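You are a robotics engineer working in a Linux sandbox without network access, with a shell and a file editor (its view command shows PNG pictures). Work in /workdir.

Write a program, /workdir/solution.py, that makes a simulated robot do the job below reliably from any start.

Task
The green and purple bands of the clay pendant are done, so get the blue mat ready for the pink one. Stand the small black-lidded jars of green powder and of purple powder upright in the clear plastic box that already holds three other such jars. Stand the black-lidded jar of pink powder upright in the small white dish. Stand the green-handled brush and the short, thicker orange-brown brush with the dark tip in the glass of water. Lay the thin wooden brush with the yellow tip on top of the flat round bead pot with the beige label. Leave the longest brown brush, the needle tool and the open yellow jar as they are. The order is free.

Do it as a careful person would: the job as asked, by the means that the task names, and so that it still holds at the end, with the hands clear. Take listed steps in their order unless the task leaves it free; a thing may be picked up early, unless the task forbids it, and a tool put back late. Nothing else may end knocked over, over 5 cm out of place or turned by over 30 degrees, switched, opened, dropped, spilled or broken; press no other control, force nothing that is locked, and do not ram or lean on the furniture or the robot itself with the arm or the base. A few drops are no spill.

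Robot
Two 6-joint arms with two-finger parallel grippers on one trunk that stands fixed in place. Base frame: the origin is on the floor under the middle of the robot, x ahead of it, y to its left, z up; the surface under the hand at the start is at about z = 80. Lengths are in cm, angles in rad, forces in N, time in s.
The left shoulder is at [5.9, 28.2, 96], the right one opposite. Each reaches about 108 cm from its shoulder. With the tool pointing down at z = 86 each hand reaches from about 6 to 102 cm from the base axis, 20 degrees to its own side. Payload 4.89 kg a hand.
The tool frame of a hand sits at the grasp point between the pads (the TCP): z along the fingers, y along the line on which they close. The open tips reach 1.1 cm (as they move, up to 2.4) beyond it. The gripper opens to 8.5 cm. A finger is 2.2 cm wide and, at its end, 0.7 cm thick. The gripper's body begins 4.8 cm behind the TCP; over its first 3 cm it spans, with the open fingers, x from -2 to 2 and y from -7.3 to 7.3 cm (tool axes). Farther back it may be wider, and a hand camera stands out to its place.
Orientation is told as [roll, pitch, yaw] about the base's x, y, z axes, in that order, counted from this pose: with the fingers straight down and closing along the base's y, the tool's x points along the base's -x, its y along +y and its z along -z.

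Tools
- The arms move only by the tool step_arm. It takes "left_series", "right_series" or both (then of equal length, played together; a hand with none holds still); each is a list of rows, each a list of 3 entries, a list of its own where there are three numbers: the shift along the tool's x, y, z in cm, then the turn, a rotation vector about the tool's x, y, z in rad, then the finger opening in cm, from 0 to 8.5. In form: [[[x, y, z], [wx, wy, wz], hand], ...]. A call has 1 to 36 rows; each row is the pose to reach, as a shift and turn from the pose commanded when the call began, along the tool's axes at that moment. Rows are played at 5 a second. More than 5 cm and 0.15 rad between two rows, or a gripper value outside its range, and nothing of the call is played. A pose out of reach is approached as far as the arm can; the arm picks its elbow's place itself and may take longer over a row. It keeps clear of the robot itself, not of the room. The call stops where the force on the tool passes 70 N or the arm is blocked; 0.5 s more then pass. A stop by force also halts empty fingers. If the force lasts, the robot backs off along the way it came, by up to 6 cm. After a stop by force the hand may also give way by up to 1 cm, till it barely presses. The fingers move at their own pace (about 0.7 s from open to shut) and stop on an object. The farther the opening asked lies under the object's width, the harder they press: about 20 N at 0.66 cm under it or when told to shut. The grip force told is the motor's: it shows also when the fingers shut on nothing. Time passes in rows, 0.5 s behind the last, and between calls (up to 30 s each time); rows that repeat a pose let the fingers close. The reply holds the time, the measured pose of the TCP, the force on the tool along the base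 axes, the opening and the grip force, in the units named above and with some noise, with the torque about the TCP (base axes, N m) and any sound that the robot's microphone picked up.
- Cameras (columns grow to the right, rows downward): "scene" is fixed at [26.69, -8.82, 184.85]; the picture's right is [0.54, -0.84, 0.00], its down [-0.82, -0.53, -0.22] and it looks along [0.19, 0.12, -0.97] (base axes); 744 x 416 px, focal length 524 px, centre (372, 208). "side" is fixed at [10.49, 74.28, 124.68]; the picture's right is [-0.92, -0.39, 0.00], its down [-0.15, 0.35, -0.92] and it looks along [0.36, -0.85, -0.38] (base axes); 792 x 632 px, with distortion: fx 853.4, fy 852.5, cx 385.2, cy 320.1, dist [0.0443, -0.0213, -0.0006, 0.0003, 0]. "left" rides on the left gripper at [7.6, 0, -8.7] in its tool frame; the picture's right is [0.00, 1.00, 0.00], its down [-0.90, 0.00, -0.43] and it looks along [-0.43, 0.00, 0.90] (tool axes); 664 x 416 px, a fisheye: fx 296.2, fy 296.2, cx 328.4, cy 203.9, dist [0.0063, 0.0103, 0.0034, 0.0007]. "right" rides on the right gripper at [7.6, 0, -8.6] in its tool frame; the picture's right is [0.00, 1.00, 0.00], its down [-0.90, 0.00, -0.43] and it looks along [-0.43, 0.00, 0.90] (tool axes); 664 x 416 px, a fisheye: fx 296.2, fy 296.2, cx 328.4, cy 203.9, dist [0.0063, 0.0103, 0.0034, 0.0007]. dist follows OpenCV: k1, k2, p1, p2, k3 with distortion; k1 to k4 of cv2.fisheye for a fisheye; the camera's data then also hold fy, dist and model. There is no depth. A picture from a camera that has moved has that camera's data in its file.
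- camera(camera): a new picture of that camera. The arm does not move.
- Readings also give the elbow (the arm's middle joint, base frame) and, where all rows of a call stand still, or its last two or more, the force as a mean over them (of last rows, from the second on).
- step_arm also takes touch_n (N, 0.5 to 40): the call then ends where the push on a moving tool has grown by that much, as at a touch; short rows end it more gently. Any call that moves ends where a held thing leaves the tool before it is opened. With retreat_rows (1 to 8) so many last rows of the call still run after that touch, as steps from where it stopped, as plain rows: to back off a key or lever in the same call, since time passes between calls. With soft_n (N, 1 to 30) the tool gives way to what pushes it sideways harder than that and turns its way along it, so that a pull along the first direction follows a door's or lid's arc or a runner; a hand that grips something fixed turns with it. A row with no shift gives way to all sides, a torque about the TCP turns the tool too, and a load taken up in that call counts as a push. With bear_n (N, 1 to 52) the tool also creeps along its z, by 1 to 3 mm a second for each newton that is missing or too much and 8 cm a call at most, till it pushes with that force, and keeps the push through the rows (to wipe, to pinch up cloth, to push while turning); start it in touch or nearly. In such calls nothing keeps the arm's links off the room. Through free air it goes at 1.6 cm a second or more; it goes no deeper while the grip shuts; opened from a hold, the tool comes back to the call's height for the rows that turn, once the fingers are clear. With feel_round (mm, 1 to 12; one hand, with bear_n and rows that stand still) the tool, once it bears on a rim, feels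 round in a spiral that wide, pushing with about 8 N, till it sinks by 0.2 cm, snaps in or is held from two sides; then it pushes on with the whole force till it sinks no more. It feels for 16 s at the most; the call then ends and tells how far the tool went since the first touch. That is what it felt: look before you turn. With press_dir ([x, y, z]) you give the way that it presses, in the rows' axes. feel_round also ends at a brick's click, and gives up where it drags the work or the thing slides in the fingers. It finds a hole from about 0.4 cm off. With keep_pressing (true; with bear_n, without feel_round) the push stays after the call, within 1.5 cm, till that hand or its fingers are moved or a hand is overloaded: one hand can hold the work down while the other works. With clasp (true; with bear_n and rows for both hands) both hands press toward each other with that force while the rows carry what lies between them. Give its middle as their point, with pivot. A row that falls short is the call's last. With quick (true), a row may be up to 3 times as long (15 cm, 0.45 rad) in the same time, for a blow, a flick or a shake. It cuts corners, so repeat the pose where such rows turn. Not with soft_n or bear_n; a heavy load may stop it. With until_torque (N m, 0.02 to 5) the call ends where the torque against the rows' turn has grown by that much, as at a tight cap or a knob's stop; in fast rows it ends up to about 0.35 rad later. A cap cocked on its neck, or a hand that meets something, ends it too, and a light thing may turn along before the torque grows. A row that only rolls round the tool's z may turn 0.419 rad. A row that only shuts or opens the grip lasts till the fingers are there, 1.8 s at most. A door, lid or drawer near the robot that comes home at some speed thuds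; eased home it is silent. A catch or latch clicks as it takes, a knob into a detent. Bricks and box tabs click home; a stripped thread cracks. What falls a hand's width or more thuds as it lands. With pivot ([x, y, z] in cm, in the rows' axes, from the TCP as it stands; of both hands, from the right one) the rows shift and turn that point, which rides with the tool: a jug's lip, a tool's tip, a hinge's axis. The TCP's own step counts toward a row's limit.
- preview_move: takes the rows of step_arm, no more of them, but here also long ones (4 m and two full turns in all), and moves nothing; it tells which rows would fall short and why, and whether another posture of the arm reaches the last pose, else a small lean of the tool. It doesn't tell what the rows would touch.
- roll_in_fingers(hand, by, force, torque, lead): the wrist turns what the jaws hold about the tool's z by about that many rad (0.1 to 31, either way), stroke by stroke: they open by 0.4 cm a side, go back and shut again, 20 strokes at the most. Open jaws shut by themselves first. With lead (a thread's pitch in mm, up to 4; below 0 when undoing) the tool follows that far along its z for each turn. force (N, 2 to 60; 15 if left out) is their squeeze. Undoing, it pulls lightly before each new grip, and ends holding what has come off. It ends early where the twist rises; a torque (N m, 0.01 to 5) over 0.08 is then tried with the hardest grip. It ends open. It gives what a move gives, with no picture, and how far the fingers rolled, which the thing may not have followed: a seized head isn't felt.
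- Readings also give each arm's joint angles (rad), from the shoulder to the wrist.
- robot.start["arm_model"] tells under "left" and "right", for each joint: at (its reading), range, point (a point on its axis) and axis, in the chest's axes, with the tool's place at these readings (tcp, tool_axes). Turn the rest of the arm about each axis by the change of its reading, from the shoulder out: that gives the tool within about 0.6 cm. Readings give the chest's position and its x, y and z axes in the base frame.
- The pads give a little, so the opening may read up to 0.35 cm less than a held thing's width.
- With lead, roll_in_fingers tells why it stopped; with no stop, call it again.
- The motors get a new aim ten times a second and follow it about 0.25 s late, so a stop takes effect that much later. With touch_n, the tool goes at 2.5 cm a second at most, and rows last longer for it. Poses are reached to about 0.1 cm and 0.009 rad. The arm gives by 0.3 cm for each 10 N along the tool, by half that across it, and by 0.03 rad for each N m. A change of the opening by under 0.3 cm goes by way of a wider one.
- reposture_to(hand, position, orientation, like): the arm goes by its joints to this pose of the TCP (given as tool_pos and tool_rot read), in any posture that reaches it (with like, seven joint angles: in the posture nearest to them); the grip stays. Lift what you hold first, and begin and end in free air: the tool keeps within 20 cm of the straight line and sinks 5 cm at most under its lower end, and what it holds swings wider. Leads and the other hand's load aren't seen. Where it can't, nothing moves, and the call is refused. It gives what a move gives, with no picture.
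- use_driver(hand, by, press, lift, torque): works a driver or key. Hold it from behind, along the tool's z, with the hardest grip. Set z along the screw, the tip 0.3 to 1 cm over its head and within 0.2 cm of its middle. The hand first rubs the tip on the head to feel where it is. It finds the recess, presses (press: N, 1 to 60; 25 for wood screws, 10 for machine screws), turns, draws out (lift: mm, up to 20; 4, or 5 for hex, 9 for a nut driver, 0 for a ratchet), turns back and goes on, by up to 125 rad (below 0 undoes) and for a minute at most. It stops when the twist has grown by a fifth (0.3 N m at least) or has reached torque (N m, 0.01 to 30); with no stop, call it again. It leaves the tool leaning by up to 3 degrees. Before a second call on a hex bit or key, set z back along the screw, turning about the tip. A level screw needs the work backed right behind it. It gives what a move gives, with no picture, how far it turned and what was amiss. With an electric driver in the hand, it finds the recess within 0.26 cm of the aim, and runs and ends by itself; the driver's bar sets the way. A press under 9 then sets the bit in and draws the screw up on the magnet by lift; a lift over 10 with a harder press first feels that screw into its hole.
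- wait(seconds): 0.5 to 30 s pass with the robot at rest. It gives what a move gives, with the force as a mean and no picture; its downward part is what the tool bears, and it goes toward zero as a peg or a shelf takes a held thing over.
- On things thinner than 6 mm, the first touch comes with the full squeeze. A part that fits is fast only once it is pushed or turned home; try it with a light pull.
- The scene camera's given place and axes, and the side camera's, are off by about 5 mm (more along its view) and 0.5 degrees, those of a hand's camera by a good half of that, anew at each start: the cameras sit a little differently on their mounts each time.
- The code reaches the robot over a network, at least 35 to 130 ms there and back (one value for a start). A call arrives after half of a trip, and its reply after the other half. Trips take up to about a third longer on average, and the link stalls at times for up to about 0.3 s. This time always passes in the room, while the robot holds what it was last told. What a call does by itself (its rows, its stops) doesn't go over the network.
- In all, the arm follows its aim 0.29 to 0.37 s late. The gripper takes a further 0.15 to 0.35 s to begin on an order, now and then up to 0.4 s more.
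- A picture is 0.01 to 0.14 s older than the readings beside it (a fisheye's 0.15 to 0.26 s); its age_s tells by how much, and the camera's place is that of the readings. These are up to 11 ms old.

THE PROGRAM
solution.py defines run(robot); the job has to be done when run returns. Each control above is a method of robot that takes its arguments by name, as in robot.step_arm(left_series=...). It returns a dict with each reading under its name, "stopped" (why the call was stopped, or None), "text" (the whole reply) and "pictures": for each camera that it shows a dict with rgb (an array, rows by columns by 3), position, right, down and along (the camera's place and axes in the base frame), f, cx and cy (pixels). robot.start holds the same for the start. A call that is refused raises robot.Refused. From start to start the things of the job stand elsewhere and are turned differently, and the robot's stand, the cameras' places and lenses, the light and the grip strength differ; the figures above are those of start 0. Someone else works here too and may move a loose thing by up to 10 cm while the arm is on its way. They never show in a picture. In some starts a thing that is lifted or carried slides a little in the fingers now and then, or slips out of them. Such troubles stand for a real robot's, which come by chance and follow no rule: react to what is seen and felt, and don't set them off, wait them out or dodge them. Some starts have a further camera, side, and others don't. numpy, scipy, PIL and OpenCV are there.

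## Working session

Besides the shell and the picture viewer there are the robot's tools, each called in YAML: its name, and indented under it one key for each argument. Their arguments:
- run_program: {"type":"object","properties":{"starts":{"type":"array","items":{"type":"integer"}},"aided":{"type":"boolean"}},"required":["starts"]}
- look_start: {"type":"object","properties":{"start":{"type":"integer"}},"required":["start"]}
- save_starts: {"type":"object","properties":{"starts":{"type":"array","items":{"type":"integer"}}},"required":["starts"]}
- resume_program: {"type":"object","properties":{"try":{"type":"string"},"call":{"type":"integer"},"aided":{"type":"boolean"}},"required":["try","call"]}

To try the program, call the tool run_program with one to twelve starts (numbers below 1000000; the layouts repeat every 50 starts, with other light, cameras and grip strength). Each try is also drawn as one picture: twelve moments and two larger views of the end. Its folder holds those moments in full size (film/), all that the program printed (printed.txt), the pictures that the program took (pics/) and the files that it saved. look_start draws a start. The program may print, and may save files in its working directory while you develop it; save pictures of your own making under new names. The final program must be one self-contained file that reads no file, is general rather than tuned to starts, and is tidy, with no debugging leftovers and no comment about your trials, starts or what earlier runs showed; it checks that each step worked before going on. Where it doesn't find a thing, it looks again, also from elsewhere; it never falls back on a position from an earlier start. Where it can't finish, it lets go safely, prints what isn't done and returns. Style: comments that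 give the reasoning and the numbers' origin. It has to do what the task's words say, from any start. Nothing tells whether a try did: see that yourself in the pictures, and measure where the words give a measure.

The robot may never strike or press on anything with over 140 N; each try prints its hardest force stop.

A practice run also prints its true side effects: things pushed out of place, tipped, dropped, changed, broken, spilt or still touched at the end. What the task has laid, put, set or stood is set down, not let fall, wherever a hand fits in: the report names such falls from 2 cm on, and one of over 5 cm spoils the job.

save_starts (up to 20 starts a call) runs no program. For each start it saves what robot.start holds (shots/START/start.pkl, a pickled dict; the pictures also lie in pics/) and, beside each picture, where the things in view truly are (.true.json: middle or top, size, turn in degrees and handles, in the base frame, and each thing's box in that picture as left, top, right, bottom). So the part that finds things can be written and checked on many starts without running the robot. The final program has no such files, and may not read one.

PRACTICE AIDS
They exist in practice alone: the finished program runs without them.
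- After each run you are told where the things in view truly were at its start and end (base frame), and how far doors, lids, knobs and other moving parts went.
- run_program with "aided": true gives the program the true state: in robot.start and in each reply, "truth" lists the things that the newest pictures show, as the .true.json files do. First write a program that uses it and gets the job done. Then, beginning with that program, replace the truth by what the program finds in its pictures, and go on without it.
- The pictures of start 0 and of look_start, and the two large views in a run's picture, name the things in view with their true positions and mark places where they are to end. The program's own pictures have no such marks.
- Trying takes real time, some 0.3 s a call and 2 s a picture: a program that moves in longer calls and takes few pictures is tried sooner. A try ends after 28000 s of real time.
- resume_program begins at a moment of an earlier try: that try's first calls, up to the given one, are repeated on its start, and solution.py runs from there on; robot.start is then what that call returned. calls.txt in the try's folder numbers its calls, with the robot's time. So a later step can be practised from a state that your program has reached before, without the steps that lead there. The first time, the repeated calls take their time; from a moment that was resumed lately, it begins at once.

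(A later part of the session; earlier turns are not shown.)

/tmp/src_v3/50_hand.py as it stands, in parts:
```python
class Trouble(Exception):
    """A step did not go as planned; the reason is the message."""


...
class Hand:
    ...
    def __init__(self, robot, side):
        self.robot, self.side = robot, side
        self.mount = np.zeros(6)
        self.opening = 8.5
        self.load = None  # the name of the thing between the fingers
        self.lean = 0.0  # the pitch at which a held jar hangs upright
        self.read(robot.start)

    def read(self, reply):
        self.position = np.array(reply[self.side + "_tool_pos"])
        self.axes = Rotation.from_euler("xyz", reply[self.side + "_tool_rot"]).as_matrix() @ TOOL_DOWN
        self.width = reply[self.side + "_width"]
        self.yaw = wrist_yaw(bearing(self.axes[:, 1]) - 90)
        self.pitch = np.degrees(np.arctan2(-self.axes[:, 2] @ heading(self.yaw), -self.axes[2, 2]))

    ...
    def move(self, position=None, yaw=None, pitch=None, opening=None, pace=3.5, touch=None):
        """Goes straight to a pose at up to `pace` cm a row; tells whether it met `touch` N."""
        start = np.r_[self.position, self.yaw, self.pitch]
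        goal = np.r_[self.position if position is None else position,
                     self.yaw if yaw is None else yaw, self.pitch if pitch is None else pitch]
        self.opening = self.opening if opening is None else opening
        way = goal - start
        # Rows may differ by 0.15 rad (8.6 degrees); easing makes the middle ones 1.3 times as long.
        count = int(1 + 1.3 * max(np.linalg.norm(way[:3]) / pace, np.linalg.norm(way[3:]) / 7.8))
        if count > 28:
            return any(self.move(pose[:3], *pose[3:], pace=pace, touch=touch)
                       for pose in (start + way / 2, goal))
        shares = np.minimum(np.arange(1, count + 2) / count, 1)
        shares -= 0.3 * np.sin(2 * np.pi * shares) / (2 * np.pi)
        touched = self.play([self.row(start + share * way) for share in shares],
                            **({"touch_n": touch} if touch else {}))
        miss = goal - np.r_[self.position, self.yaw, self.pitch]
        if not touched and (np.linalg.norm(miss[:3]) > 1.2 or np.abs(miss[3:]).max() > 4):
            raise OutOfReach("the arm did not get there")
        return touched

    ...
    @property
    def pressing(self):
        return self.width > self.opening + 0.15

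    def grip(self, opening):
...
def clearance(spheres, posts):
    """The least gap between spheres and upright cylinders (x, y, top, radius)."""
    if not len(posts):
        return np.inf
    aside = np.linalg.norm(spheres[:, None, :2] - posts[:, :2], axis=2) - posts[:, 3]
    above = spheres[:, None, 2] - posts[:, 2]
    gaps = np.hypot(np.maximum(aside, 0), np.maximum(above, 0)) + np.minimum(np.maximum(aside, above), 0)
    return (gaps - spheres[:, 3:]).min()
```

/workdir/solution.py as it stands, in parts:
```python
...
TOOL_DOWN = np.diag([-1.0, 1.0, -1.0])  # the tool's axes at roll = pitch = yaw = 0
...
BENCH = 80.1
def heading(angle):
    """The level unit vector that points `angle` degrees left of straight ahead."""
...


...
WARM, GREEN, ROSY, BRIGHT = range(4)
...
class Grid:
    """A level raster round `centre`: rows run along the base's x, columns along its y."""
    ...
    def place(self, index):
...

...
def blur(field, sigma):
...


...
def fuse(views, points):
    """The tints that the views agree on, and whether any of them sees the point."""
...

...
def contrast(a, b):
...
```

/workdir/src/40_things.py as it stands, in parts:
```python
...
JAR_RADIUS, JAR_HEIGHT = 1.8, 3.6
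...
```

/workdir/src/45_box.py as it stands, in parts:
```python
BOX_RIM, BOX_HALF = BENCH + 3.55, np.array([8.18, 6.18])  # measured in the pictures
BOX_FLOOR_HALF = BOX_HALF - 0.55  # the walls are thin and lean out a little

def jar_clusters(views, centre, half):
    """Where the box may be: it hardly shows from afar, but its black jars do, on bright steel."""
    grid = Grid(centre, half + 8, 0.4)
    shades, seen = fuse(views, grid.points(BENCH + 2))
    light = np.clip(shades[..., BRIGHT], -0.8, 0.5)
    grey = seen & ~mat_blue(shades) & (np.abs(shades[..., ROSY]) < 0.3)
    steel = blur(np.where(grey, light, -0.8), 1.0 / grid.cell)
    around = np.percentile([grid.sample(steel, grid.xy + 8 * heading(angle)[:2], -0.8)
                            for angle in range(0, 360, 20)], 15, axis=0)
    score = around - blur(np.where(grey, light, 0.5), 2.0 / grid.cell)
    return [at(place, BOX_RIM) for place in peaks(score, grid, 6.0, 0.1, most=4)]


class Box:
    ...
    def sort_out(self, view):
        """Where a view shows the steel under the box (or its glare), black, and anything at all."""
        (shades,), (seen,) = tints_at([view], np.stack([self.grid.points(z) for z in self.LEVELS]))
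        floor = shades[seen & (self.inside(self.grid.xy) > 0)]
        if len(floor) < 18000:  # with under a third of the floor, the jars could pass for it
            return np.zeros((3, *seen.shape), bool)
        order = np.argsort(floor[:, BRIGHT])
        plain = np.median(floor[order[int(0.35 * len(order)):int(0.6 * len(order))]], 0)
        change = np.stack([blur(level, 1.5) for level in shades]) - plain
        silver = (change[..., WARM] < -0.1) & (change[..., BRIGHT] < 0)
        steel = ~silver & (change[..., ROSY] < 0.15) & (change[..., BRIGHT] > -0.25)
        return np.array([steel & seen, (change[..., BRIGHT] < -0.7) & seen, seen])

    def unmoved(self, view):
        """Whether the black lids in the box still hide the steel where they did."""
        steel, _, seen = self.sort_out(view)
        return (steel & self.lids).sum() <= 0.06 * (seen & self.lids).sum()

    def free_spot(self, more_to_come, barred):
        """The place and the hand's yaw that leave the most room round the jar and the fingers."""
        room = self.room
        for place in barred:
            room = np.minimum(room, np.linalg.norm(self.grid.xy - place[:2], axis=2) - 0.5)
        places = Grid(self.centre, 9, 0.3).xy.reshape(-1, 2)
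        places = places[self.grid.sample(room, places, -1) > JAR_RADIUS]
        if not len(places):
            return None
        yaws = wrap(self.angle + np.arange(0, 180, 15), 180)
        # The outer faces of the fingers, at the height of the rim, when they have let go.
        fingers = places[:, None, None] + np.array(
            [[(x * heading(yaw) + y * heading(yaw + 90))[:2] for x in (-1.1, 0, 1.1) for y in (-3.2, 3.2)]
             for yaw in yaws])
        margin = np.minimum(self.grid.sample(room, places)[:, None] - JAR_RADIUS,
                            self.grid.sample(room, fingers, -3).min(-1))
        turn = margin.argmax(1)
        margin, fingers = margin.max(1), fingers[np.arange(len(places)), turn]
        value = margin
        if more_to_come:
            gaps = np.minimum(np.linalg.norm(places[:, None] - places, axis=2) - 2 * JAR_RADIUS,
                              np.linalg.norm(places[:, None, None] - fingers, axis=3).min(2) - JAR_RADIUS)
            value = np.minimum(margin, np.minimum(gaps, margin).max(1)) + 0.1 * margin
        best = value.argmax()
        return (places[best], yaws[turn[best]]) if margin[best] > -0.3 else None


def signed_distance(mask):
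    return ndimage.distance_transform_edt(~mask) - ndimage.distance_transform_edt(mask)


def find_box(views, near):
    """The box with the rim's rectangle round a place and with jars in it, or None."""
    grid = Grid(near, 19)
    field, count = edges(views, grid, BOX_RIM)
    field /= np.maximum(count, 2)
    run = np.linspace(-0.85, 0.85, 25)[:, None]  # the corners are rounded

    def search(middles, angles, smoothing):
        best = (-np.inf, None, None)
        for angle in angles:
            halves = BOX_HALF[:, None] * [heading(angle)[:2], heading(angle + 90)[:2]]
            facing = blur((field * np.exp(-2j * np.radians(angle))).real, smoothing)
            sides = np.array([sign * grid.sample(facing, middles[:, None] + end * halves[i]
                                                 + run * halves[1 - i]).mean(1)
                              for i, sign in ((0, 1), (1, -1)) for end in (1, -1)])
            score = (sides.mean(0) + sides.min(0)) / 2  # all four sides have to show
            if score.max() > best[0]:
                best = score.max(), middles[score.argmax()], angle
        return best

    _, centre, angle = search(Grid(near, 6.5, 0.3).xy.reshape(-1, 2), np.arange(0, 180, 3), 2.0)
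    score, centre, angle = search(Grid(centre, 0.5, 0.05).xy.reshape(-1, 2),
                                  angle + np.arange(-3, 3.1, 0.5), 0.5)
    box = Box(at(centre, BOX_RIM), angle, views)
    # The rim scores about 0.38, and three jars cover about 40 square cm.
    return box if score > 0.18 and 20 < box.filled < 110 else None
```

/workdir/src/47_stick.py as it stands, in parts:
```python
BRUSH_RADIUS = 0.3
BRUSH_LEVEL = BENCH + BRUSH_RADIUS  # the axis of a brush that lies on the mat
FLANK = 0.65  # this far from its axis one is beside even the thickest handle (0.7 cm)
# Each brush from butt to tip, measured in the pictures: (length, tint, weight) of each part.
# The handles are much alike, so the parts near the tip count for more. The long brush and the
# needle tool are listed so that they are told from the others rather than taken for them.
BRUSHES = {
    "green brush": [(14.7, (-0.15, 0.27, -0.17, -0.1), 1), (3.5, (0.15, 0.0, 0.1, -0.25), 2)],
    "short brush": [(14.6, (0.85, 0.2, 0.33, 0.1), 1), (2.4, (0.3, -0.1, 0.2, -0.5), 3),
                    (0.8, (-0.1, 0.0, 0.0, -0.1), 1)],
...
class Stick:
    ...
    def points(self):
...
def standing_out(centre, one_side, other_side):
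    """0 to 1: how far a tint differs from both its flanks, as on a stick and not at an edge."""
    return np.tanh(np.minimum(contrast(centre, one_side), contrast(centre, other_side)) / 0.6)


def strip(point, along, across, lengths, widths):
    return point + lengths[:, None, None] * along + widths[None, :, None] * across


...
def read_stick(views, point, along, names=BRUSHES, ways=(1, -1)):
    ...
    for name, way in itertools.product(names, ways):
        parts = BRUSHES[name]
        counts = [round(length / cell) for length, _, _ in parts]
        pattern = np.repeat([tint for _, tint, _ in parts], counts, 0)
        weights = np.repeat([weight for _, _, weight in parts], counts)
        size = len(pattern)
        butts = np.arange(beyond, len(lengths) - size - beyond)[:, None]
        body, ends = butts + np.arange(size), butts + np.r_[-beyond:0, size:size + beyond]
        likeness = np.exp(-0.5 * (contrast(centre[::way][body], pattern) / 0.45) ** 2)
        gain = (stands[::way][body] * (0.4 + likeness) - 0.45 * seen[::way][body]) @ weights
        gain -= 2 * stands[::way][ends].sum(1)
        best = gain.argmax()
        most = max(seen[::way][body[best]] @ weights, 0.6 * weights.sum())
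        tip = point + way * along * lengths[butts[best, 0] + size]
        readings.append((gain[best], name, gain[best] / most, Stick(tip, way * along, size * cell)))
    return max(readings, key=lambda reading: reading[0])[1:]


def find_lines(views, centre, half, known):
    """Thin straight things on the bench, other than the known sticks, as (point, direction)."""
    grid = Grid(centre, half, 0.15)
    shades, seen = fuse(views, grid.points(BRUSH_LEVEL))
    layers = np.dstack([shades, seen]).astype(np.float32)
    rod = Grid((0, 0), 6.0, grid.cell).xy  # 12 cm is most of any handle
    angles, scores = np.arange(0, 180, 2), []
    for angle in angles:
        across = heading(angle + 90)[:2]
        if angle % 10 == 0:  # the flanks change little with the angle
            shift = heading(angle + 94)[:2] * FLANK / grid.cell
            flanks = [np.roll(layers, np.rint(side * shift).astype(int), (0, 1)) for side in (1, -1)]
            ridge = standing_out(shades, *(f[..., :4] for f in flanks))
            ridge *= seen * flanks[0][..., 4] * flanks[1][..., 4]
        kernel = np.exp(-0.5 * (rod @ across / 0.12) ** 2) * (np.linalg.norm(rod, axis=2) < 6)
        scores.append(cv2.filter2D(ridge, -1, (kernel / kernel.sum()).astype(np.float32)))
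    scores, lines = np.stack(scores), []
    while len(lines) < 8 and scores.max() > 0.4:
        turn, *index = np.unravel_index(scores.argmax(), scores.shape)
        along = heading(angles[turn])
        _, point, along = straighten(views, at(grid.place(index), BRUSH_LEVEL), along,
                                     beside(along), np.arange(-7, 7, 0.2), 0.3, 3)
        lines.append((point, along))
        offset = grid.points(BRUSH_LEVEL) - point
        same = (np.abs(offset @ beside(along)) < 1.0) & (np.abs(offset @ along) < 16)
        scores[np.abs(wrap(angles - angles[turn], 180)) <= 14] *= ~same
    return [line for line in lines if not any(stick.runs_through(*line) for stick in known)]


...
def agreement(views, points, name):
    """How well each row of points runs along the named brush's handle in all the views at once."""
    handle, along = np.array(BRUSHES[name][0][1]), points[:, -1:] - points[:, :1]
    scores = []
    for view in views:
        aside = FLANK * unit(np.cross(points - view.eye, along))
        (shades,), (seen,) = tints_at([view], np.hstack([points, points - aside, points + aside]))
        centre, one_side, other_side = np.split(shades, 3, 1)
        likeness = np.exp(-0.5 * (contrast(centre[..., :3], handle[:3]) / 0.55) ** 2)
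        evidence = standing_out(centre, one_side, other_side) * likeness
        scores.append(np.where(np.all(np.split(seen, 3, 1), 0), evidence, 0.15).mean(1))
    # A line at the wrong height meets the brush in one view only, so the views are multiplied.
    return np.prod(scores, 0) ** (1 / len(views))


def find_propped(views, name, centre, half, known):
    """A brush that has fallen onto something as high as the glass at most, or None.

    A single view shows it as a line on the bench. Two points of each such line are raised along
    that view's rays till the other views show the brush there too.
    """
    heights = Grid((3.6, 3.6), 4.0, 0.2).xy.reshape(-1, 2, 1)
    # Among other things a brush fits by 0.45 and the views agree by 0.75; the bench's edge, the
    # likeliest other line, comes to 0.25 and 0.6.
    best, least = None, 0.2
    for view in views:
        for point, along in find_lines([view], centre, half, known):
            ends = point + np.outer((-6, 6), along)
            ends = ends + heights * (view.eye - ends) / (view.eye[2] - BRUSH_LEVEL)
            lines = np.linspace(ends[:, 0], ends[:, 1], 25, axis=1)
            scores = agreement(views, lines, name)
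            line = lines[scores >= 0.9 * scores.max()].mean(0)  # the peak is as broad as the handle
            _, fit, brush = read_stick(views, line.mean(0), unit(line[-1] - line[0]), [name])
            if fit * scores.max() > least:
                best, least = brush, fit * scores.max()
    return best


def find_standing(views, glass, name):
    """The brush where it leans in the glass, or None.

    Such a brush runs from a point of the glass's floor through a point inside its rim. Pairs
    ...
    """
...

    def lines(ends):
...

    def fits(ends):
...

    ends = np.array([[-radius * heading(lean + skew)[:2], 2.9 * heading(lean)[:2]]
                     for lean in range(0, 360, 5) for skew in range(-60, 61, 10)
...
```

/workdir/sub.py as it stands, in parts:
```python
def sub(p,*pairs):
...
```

```bash
cd /workdir && sed -n 300,600p src/60_job.py
```

```text
        close_up = find_brush_again([view], name, brush)
        if close_up is None and not confirmed:
            raise Trouble(f"the {name} does not show under the hand")
        brush = self.lying[name] = close_up or brush
        self.reach = self.grip_point(view, name, wanted)
        point, yaw = brush.behind_tip(self.reach), wrist_yaw(bearing(brush.along))
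        down = tool_axes(yaw, brush.slope)[:, 2]
        # The brushes lie close together, so the fingers open by no more than 1.8 cm.
        level = max(level, self.ceiling(hand.position, point, 9) + 3)
        hand.rise(level)
        hand.move(at(point - 3 * down, level), yaw, brush.slope, opening=1.8)
        # So thin a thing is only held well with the fingertips right down on the mat. If they stop
        # a radius short of that, they are on something else and would only catch its top.
        if not hand.move(point - (BRUSH_GRIP + 0.8) * down, pace=1.0, touch=5):
            hand.move(point - (BRUSH_GRIP - 0.5) * down, pace=0.3, touch=4)
        self.felt.append(point)
        if (point - hand.position) @ down > BRUSH_GRIP + BRUSH_RADIUS:
            raise Trouble(f"the fingers do not get down round the {name}")
        self.grasp(name, 0.0)
        del self.lying[name]
        self.standing.pop(name, None)
        if "glass" in self.places:  # it widens upward, so a brush close to it is drawn away first
            away = min((brush.points - self.places["glass"]) * (1, 1, 0), key=np.linalg.norm)
            short = RINGS["glass"].radius + 1.3 - np.linalg.norm(away)
            if short > 0:
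                hand.move(hand.position + short * unit(away) + 1.5 * UP, pace=1.0)
        if not wanted[0] <= self.reach <= wanted[1]:
            self.taken = (home.behind_tip(self.reach) + BRUSH_GRIP * UP,
                          wrist_yaw(bearing(home.along)), 0.0)
            raise Trouble(f"the {name} has to be laid in the open first, for a better grip")

    def fetch(self, name):
        """Takes a thing, after finding it anew if the last step went wrong."""
        goal, self.taken, self.hand.lean = GOALS[name], None, 0.0
        anew = self.mishap is not None or name not in {*self.places, *self.lying}
        if anew:
            self.search(name, self.mishap)
        # The brush will overhang the pot, so a fresh look has to show what is round that.
        if self.where(goal) is None or goal == "bead pot":
            self.locate(goal)
        (self.take_jar if name in POWDERS else self.take_brush)(name, confirmed=anew)

    # Setting down. Each way first checks from above that the goal has not been moved.

    def lower_onto(self, position):
        """Lowers the load till it is borne; False if that happens over 1.3 cm too early."""
        if self.hand.move(position + 1.3 * UP, pace=1.0, touch=3):
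            return False
        self.hand.move(position - 0.8 * UP, pace=0.3, touch=2.5)
        return True

    def into_box(self, name, confirmed):
        more_to_come = any(goal == "box" and other not in {name, *self.done}
                           for other, goal in GOALS.items())
        spot = self.box.free_spot(more_to_come, self.felt)
        if spot is None:
            raise Trouble(f"the box has no room for the {name}")
        lid, yaw = at(spot[0], BENCH + JAR_HEIGHT), spot[1]
        self.travel(self.on_lid(lid, yaw) + 6.5 * UP, yaw, self.hand.lean)
        if not (confirmed or self.box.unmoved(self.hand.look())):
            raise Trouble("the box does not show under the hand")
        self.put[name] = lid - self.box.centre
        if not self.lower_onto(self.on_lid(lid, yaw)):
            self.felt.append(lid)
            raise Trouble(f"the {name} does not get down into the box")
        self.hand.release(4.4)  # 0.4 cm a side frees the jar and needs little room

    def into_dish(self, name, confirmed):
        lid = at(self.places["dish"], DISH_FLOOR + JAR_HEIGHT)
        yaw = self.roomy_yaw(lid, 4.4, "dish")
        # From 3 cm beyond the dish, the jar in the hand hides little of its rim.
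        self.travel(at(lid + 3 * heading(yaw), BENCH + 11), yaw, self.hand.lean)
        place = self.on_lid(at(self.check_ring("dish", confirmed), lid[2]), yaw)
        self.hand.move(place + 4.5 * UP)
        if not self.lower_onto(place):
            raise Trouble(f"the {name} does not get down into the dish")
        self.hand.release(4.4)

    def pot_yaw(self, pot):
        """The brush overhangs the pot by 7 cm at each end; this yaw puts those over bare mat."""
        grid = Grid(pot, 12, 0.2)
        shades, seen = fuse(self.views, grid.points(BENCH + 1))
        taken = seen & ~mat_blue(shades) & (np.linalg.norm(grid.xy - pot[:2], axis=2) > 4)
        room = np.minimum(ndimage.distance_transform_edt(~taken) * grid.cell, 1.5)
        ends, posts = np.r_[-10.5:-4:0.5, 4.5:11:0.5][:, None], self.posts(without="bead pot")

        def worth(yaw):
            points = pot + ends * heading(yaw) + BRUSH_RADIUS * UP
            gap = min(clearance(np.insert(points, 3, BRUSH_RADIUS, 1), posts),
                      clearance(outline(pot + 2.4 * UP, yaw, 0, 2), posts), 1.0)
            return grid.sample(room, points).mean() + gap - abs(yaw - self.hand.yaw) / 1000

        return max(range(-85, 130, 5), key=worth)

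    def onto_pot(self, name, confirmed):
        """Lays the brush with its middle on the pot's middle, where it cannot tip off."""
        self.travel(at(self.places["bead pot"], BENCH + 11), self.hand.yaw)
        pot = self.check_ring("bead pot", confirmed)
        yaw = self.pot_yaw(pot)
        self.put[name] = brush_length(name) / 2 * heading(yaw) + BRUSH_RADIUS * UP
        place = pot + self.put[name] - self.reach * heading(yaw) + BRUSH_GRIP * UP
        self.travel(place + 3 * UP, yaw)
        if not self.lower_onto(place):
            raise Trouble(f"the {name} does not get down onto the pot")
        self.hand.release(2.0)

    def glass_pose(self, glass):
        """The yaw and the tip's place on the floor that keep brush and hand clear of the rest."""
        posts = self.posts(without="glass")
        posts = posts[posts[:, 3] > 0.5]  # the standing brushes are reckoned with as slanted rods
        rods = [point for brush in self.standing.values() for point in brush.points]

        def worth(pose):
            yaw, tip = pose
            axes = tool_axes(yaw, STEEP)
            position = tip - axes @ (-self.reach, 0, BRUSH_GRIP)
            spheres = outline(position, yaw, STEEP, 2.5)
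            gap = min(clearance(spheres, posts), 0.7)
            if rods:
                shaft = tip + np.arange(0, 18, 0.3)[:, None] * axes[:, 0]
                spheres = np.vstack([spheres, np.insert(shaft, 3, BRUSH_RADIUS, 1)])
                gaps = np.linalg.norm(spheres[:, None, :3] - rods, axis=2) - spheres[:, 3:]
                gap = min(gap, gaps.min() - BRUSH_RADIUS)
            short = overreach(position + 10 * UP, yaw, STEEP)  # on the way in
            # Leaning toward the robot, the handles are out of the way of the rest of the job.
            return gap - short - abs(yaw) / 200 - 0.1 * apart(tip, glass)

        # With its tip 1.3 cm beyond the middle, the brush nearly leans on the near rim already.
        floor = at(glass, GLASS_FLOOR + 0.2)
        return max(((yaw, floor + 1.3 * heading(yaw) + aside * heading(yaw + 90))
                    for yaw in range(-40, 41, 10) for aside in np.arange(-1.2, 1.3, 0.3)),
                   key=worth)

    def tip_in_hand(self, view):
        """From the TCP to the held brush's tip, after a view from the side: it may have swung."""
        hand = self.hand
        point, along = hand.position + BRUSH_GRIP * hand.axes[:, 2], -hand.axes[:, 0]
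        free = np.r_[-5.5:-2:0.2, 2:8.5:0.2]  # what the fingers leave to be seen of it
        plain, *axis = straighten([view], point, along, hand.axes[:, 2], free, 0.8, 30)
        if plain > 0.35:  # half of what a brush gives
            point, along = axis
        return point + self.reach * along - hand.position

    def into_glass(self, name, confirmed):
        """Tilts the brush tip down and lowers it to the glass's floor before letting go."""
        hand, glass = self.hand, self.places["glass"]
        yaw, floor = self.glass_pose(glass)
        axes = tool_axes(yaw, STEEP)
        to_tip = axes @ (-self.reach, 0, BRUSH_GRIP)
        # Counted from the rim's middle: the tip enters from 2.5 cm above, and moves along to its
        # place on the way down.
        floor = floor - glass
        entry = floor @ axes[:, 1] * axes[:, 1] + 2.5 * UP
        self.travel(at(glass + heading(yaw), (glass + entry - to_tip)[2]), yaw)
        # The tilted hand hides the glass from its own camera, so the other hand watches from the
        # side, far enough off (30 cm) to see both the glass and the whole brush.
        lens = at(glass + 30 * heading(yaw + 90) - 3 * heading(yaw), BENCH + 33)
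        with contextlib.suppress(OutOfReach):
            self.observer.move(lens - tool_axes(yaw - 90, -42) @ LENS_IN_TOOL, yaw - 90, -42)
        before = self.observer.look()
        glass = self.check_ring("glass", confirmed)
        hand.move(glass + entry - to_tip, yaw, STEEP)
        to_tip = self.tip_in_hand(self.observer.look())
        hand.move(glass + entry - to_tip)
        if not hand.move(glass + floor - to_tip + 1.2 * UP, pace=1.0, touch=2):
            hand.move(glass + floor - to_tip - 2.0 * UP, pace=0.3, touch=2)
        if (hand.position + to_tip)[2] > (GLASS_FLOOR + glass[2]) / 2:
            raise Trouble(f"the {name} does not get down into the glass")
        if not confirmed and glass_moved(before, self.observer.look(), glass):
            raise Trouble("the glass is no longer where it was")
        hand.release(2.5)
        # Until it has been seen there, the brush is taken to have settled against the rim.
        self.standing[name] = Stick(glass + floor + 1.2 * heading(yaw), -tool_axes(yaw, 55)[:, 0],
                                    brush_length(name))
        hand.move(hand.position - 6 * hand.axes[:, 2])
        self.back_off()

    def deliver(self, name):
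        """Sets the load down; where that fails, keeps it, finds the goal anew and tries again."""
        goal, confirmed = GOALS[name], False
        set_down = {"box": self.into_box, "dish": self.into_dish, "glass": self.into_glass,
                    "bead pot": self.onto_pot}[goal]
        for _ in range(3):
            try:
                return set_down(name, confirmed)
            except Trouble as trouble:
                if not self.hand.load:
                    raise
                print(f"Trying again: {trouble}.")
                self.back_off()
                confirmed = self.locate(goal)
        return set_down(name, confirmed)

    # Checking

    def in_place(self, name):
        """Whether the latest views show a thing where it belongs."""
        goal, views = GOALS[name], self.views
        place = self.where(goal)
        if goal == "dish":  # the dish's floor leaves a jar 1 cm of play
            return any(apart(lid, place) < 1.6 for lid in find_lids(views, place, 3, DISH_FLOOR))
        if goal == "glass":
            brush = find_standing(views, place, name)
            if brush is not None:
                self.standing[name] = brush
            return brush is not None
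        if name not in self.put:
            return False
        put = place + self.put[name]
        if goal == "box":  # no other jar's middle can be as near as one radius
            return any(apart(lid, put) < JAR_RADIUS and self.box.inside(lid) > 1.0
                       for lid in find_lids(views, place, 9))
        brush = find_brush_again(views, name,
                                 Stick(put, heading(bearing(put - place)), brush_length(name)))
        if brush is not None:
            self.lying[name] = brush
        return brush is not None and apart(brush.centre, place) < RINGS[goal].radius - 1

    def inspect(self, goal, expected):
        """Looks at a goal from three sides, and from three more if an expected thing is amiss."""
        expected = {name for name in expected if GOALS[name] == goal}
        self.done -= expected
        for _ in range(2):
            if not expected <= self.done:
                self.locate(goal)
                self.done |= {name for name in expected - self.done if self.in_place(name)}

    # Carrying on through trouble

    def back_off(self):
        """Brings the hand straight up into free air, with its fingers down."""
        self.park(self.observer)
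        if self.hand.pitch > 45:  # at the glass; the brush has to be out before the hand turns
            with contextlib.suppress(OutOfReach):  # as far as it got with the brush, it gets now
                self.hand.rise(BENCH + 23)
            self.hand.move(pitch=0)
        self.hand.rise(BENCH + 13)

    def let_go(self):
        """Sets whatever is between the fingers back down where it was taken, and backs off."""
        hand = self.hand
        if hand.pressing and self.taken is not None:
            position, yaw, pitch = self.taken
            if np.linalg.norm(hand.position - position) > 1:
                self.back_off()
                self.travel(position + 4 * UP, yaw, pitch)
                self.lower_onto(position)
            hand.release(min(hand.width + 1.0, 8.5))
        self.back_off()

    def attempt(self, step, *arguments):
        """Takes a step. If that goes wrong: says why, frees the hand, and returns the trouble."""
        troubles = Trouble, self.robot.Refused
        try:
            return step(*arguments)
        except troubles as trouble:
            print(f"Trouble: {trouble}.")
            self.mishap = at(self.hand.position, BENCH)
            for _ in range(2):  # the load may slip on its way back, too
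                with contextlib.suppress(*troubles):
                    self.let_go()
                    break
            return trouble

    def carry_out(self, name):
        self.fetch(name)
        self.deliver(name)
        self.mishap = at(self.hand.position, BENCH)  # where to look if it does not show in place

    def persist(self, name):
        """Works on one thing until the pictures show it in place, or nothing shows it at all."""
        goal, self.mishap, self.felt = GOALS[name], None, []
        for _ in range(5):
            if isinstance(self.attempt(self.carry_out, name), Missing):
                return
            # What slipped over its goal may have come down in the right place.
            if self.where(goal) is not None and apart(self.mishap, self.where(goal)) < 10:
                self.attempt(self.inspect, goal, {name, *self.done})
            if name in self.done:
                return

    def work(self):
        """Does the steps in turn, and looks at all goals again: later work may undo earlier."""
        for _ in range(3):
            for name in GOALS:
                if name not in self.done:
                    self.persist(name)
            for goal in reversed(dict.fromkeys(GOALS.values())):
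                self.attempt(self.inspect, goal, GOALS)
            if self.done == set(GOALS):
                return


def run(robot):
    job = Job(robot)
    if any(job.attempt(job.get_bearings) is None for _ in range(2)):
        job.work()
    job.attempt(job.park, job.hand)
    for name, goal in GOALS.items():
        if name not in job.done:
            print(f"Not done: the {name} is not at the {goal}.")
```

```bash
cd /workdir && cat sub.py && awk 'length>100 {print FILENAME": "FNR": "length}' src/*.py; grep -n "^# ---" src/*.py | awk '{print $1, length($2)}'
```

```text
def sub(p,*pairs):
    p='/workdir/'+p; s=open(p).read()
    for a,b in pairs:
        assert s.count(a)==1,(p,a,s.count(a)); s=s.replace(a,b)
    open(p,'w').write(s)
src/45_box.py: 71: 106
src/45_box.py: 80: 106
src/47_stick.py: 128: 101
src/50_hand.py: 43: 102
src/50_hand.py: 133: 105
src/10_geom.py:24:# 98
src/15_tint.py:1:# 98
src/40_things.py:1:# 96
src/60_job.py:1:# 96
```

```bash
cd /workdir && python - <<'Q'
from sub import sub
H='# '+'-'*98+'\n'
old='# '+'-'*96+'\n'
sub('src/40_things.py',(old,H))
sub('src/60_job.py',(old,H))

sub('src/45_box.py',
('''BOX_RIM, BOX_HALF = BENCH + 3.55, np.array([8.18, 6.18])  # measured in the pictures
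''', H+'''# The box. It stands off the mat, on the steel bench, which shows through its floor.

BOX_RIM, BOX_HALF = BENCH + 3.55, np.array([8.18, 6.18])  # measured in the pictures
'''),
('''    grid = Grid(centre, half + 8, 0.4)
    shades, seen = fuse(views, grid.points(BENCH + 2))
    light = np.clip(shades[..., BRIGHT], -0.8, 0.5)
''','''    grid = Grid(centre, half + 8, 0.4)
    shades, seen = fuse(views, grid.points(BENCH + 2))
    light = np.clip(shades[..., BRIGHT], -0.8, 0.5)  # from a black lid to steel without glare
'''),
('''    around = np.percentile(''','''    # Half the box's length away there has to be steel nearly all round.
    around = np.percentile('''),
('''        plain = np.median(floor[order[int(0.35 * len(order)):int(0.6 * len(order))]], 0)
        change = np.stack([blur(level, 1.5) for level in shades]) - plain
''','''        # The darkest third of the floor may be jars and the brightest glare; between is bare steel.
        plain = np.median(floor[order[int(0.35 * len(order)):int(0.6 * len(order))]], 0)
        change = np.stack([blur(level, 1.5) for level in shades]) - plain
        # Against that the jars are darker, rosier or, with their silver powder, bluer.
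'''),
('''        """Whether the black lids in the box still hide the steel where they did."""
''','''        """Whether the black lids in the box still hide the steel where they did.

        A shift by 0.3 cm bares a tenth of a lid's place.
        """
'''),
('''        """The place and the hand's yaw that leave the most room round the jar and the fingers."""
''','''        """The place and the hand's yaw that leave the most room round the jar and the fingers.

        If another jar is to come, the best place that is left for that one counts as much.
        """
'''),
('''        fingers = places[:, None, None] + np.array(
            [[(x * heading(yaw) + y * heading(yaw + 90))[:2] for x in (-1.1, 0, 1.1) for y in (-3.2, 3.2)]
             for yaw in yaws])
''','''        faces = list(itertools.product((-1.1, 0, 1.1), (-3.2, 3.2)))
        fingers = places[:, None, None] + np.array(
            [[(x * heading(yaw) + y * heading(yaw + 90))[:2] for x, y in faces] for yaw in yaws])
'''),
('''            gaps = np.minimum(np.linalg.norm(places[:, None] - places, axis=2) - 2 * JAR_RADIUS,
                              np.linalg.norm(places[:, None, None] - fingers, axis=3).min(2) - JAR_RADIUS)
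''','''            to_jar = np.linalg.norm(places[:, None] - places, axis=2) - JAR_RADIUS
            to_fingers = np.linalg.norm(places[:, None, None] - fingers, axis=3).min(2)
            gaps = np.minimum(to_jar, to_fingers) - JAR_RADIUS
'''),
('''        best = value.argmax()
        return''','''        best = value.argmax()
        # The carved outlines are some 0.3 cm larger than the jars.
        return'''),
('''def signed_distance(mask):
''','''def signed_distance(mask):
    """In cells, from the mask's edge; below 0 inside."""
'''),
('''    _, centre, angle = search(Grid(near''','''    # First coarsely and at all angles, on smoothed edges; then finely round the best.
    _, centre, angle = search(Grid(near'''),
)

sub('src/47_stick.py',
('''BRUSH_RADIUS = 0.3
''',H+'''# The brushes

BRUSH_RADIUS = 0.3  # half of what the fingers read on a handle
'''),
('''    return np.tanh(np.minimum(contrast(centre, one_side), contrast(centre, other_side)) / 0.6)
''','''    least = np.minimum(contrast(centre, one_side), contrast(centre, other_side))
    return np.tanh(least / 0.6)  # the faintest handle, the green one, differs so much from the mat
'''),
('''def strip(point, along, across, lengths, widths):
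''','''def strip(point, along, across, lengths, widths):
    """The points of a flat ribbon, by length and width."""
'''),
('''        likeness = np.exp(-0.5 * (contrast(centre[::way][body], pattern) / 0.45) ** 2)
''','''        # Light and shadow change a handle's tint by about 0.45. A stick of quite another tint
        # gains next to nothing (0.4 against 0.45).
        likeness = np.exp(-0.5 * (contrast(centre[::way][body], pattern) / 0.45) ** 2)
'''),
('''            shift = heading(angle + 94)[:2] * FLANK / grid.cell
            flanks = [np.roll(layers, np.rint(side * shift).astype(int), (0, 1)) for side in (1, -1)]
''','''            shift = np.rint(heading(angle + 94)[:2] * FLANK / grid.cell).astype(int)
            flanks = [np.roll(layers, side * shift, (0, 1)) for side in (1, -1)]
'''),
('''    while len(lines) < 8 and scores.max() > 0.4:
''','''    while len(lines) < 8 and scores.max() > 0.4:  # five sticks, which score 0.7, and a few others
'''),
('''        offset = grid.points(BRUSH_LEVEL) - point
''','''        offset = grid.points(BRUSH_LEVEL) - point  # each stick is to be found once only
'''),
('''    """How well each row of points runs along the named brush's handle in all the views at once."""
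''','''    """How well each row of points runs along the named brush's handle in all the views at once.

    A point that a view does not show counts as much as one on clutter does (0.15).
    """
'''),
('''    heights = Grid((3.6, 3.6), 4.0, 0.2).xy.reshape(-1, 2, 1)
''','''    heights = Grid((3.6, 3.6), 4.0, 0.2).xy.reshape(-1, 2, 1)  # all pairs from -0.4 to 7.6 cm
'''),
('''    ends = np.array([[-radius''','''    # A brush's axis keeps within 2.4 cm of the middle on the floor, and within 3.1 cm at the rim.
    ends = np.array([[-radius'''),
)

sub('src/50_hand.py',
('''class Trouble(Exception):
''',H+'''# The hand


class Trouble(Exception):
'''),
('''        self.mount = np.zeros(6)
        self.opening = 8.5
''','''        self.mount = np.zeros(6)  # its camera's offset
        self.opening = 8.5  # as asked for; `width` is as measured
'''),
('''        self.axes = Rotation.from_euler("xyz", reply[self.side + "_tool_rot"]).as_matrix() @ TOOL_DOWN
''','''        turn = Rotation.from_euler("xyz", reply[self.side + "_tool_rot"])
        self.axes = turn.as_matrix() @ TOOL_DOWN
'''),
('''        if count > 28:
''','''        if count > 28:  # too much for one call
'''),
('''        shares = np.minimum(np.arange(1, count + 2) / count, 1)
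''','''        shares = np.minimum(np.arange(1, count + 2) / count, 1)  # the goal twice: the arm lags
'''),
('''        if not touched and (np.linalg.norm(miss[:3]) > 1.2''','''        # Poses are reached to 0.1 cm and 0.5 degrees; about ten times that is no chance error.
        if not touched and (np.linalg.norm(miss[:3]) > 1.2'''),
('''    def pressing(self):
''','''    def pressing(self):
        """Whether anything keeps the fingers wider than they were told to be."""
'''),
('''    gaps = np.hypot(np.maximum(aside, 0), np.maximum(above, 0)) + np.minimum(np.maximum(aside, above), 0)
    return (gaps - spheres[:, 3:]).min()
''','''    outside = np.hypot(np.maximum(aside, 0), np.maximum(above, 0))
    inside = np.minimum(np.maximum(aside, above), 0)
    return (outside + inside - spheres[:, 3:]).min()
'''),
)
Q
awk 'length>100 {print FILENAME": "FNR": "length}' src/*.py; ./build.sh && python - <<'Q'
import ast,collections,re
s=open('/workdir/solution.py').read(); t=ast.parse(s)
names=collections.Counter()
for n in ast.walk(t):
    if isinstance(n,ast.Name) and isinstance(n.ctx,ast.Load): names[n.id]+=1
    if isinstance(n,ast.Attribute) and isinstance(n.ctx,ast.Load): names[n.attr]+=1
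defs=set()
for n in ast.walk(t):
    if isinstance(n,(ast.FunctionDef,ast.ClassDef)): defs.add(n.name)
    if isinstance(n,ast.Name) and isinstance(n.ctx,ast.Store): defs.add(n.id)
    if isinstance(n,ast.Attribute) and isinstance(n.ctx,ast.Store): defs.add(n.attr)
    if isinstance(n,ast.arg): defs.add(n.arg)
    if isinstance(n,ast.alias): defs.add(n.asname or n.name)
print('unused',[d for d in defs if not names[d]])
import builtins
print('undefined',{n.id for n in ast.walk(t) if isinstance(n,ast.Name) and n.id not in defs and not hasattr(builtins,n.id)})
Q
./build.sh dev
```

```text
1552 lines
unused ['_', '__init__']
undefined {'trouble'}
1619 lines
```

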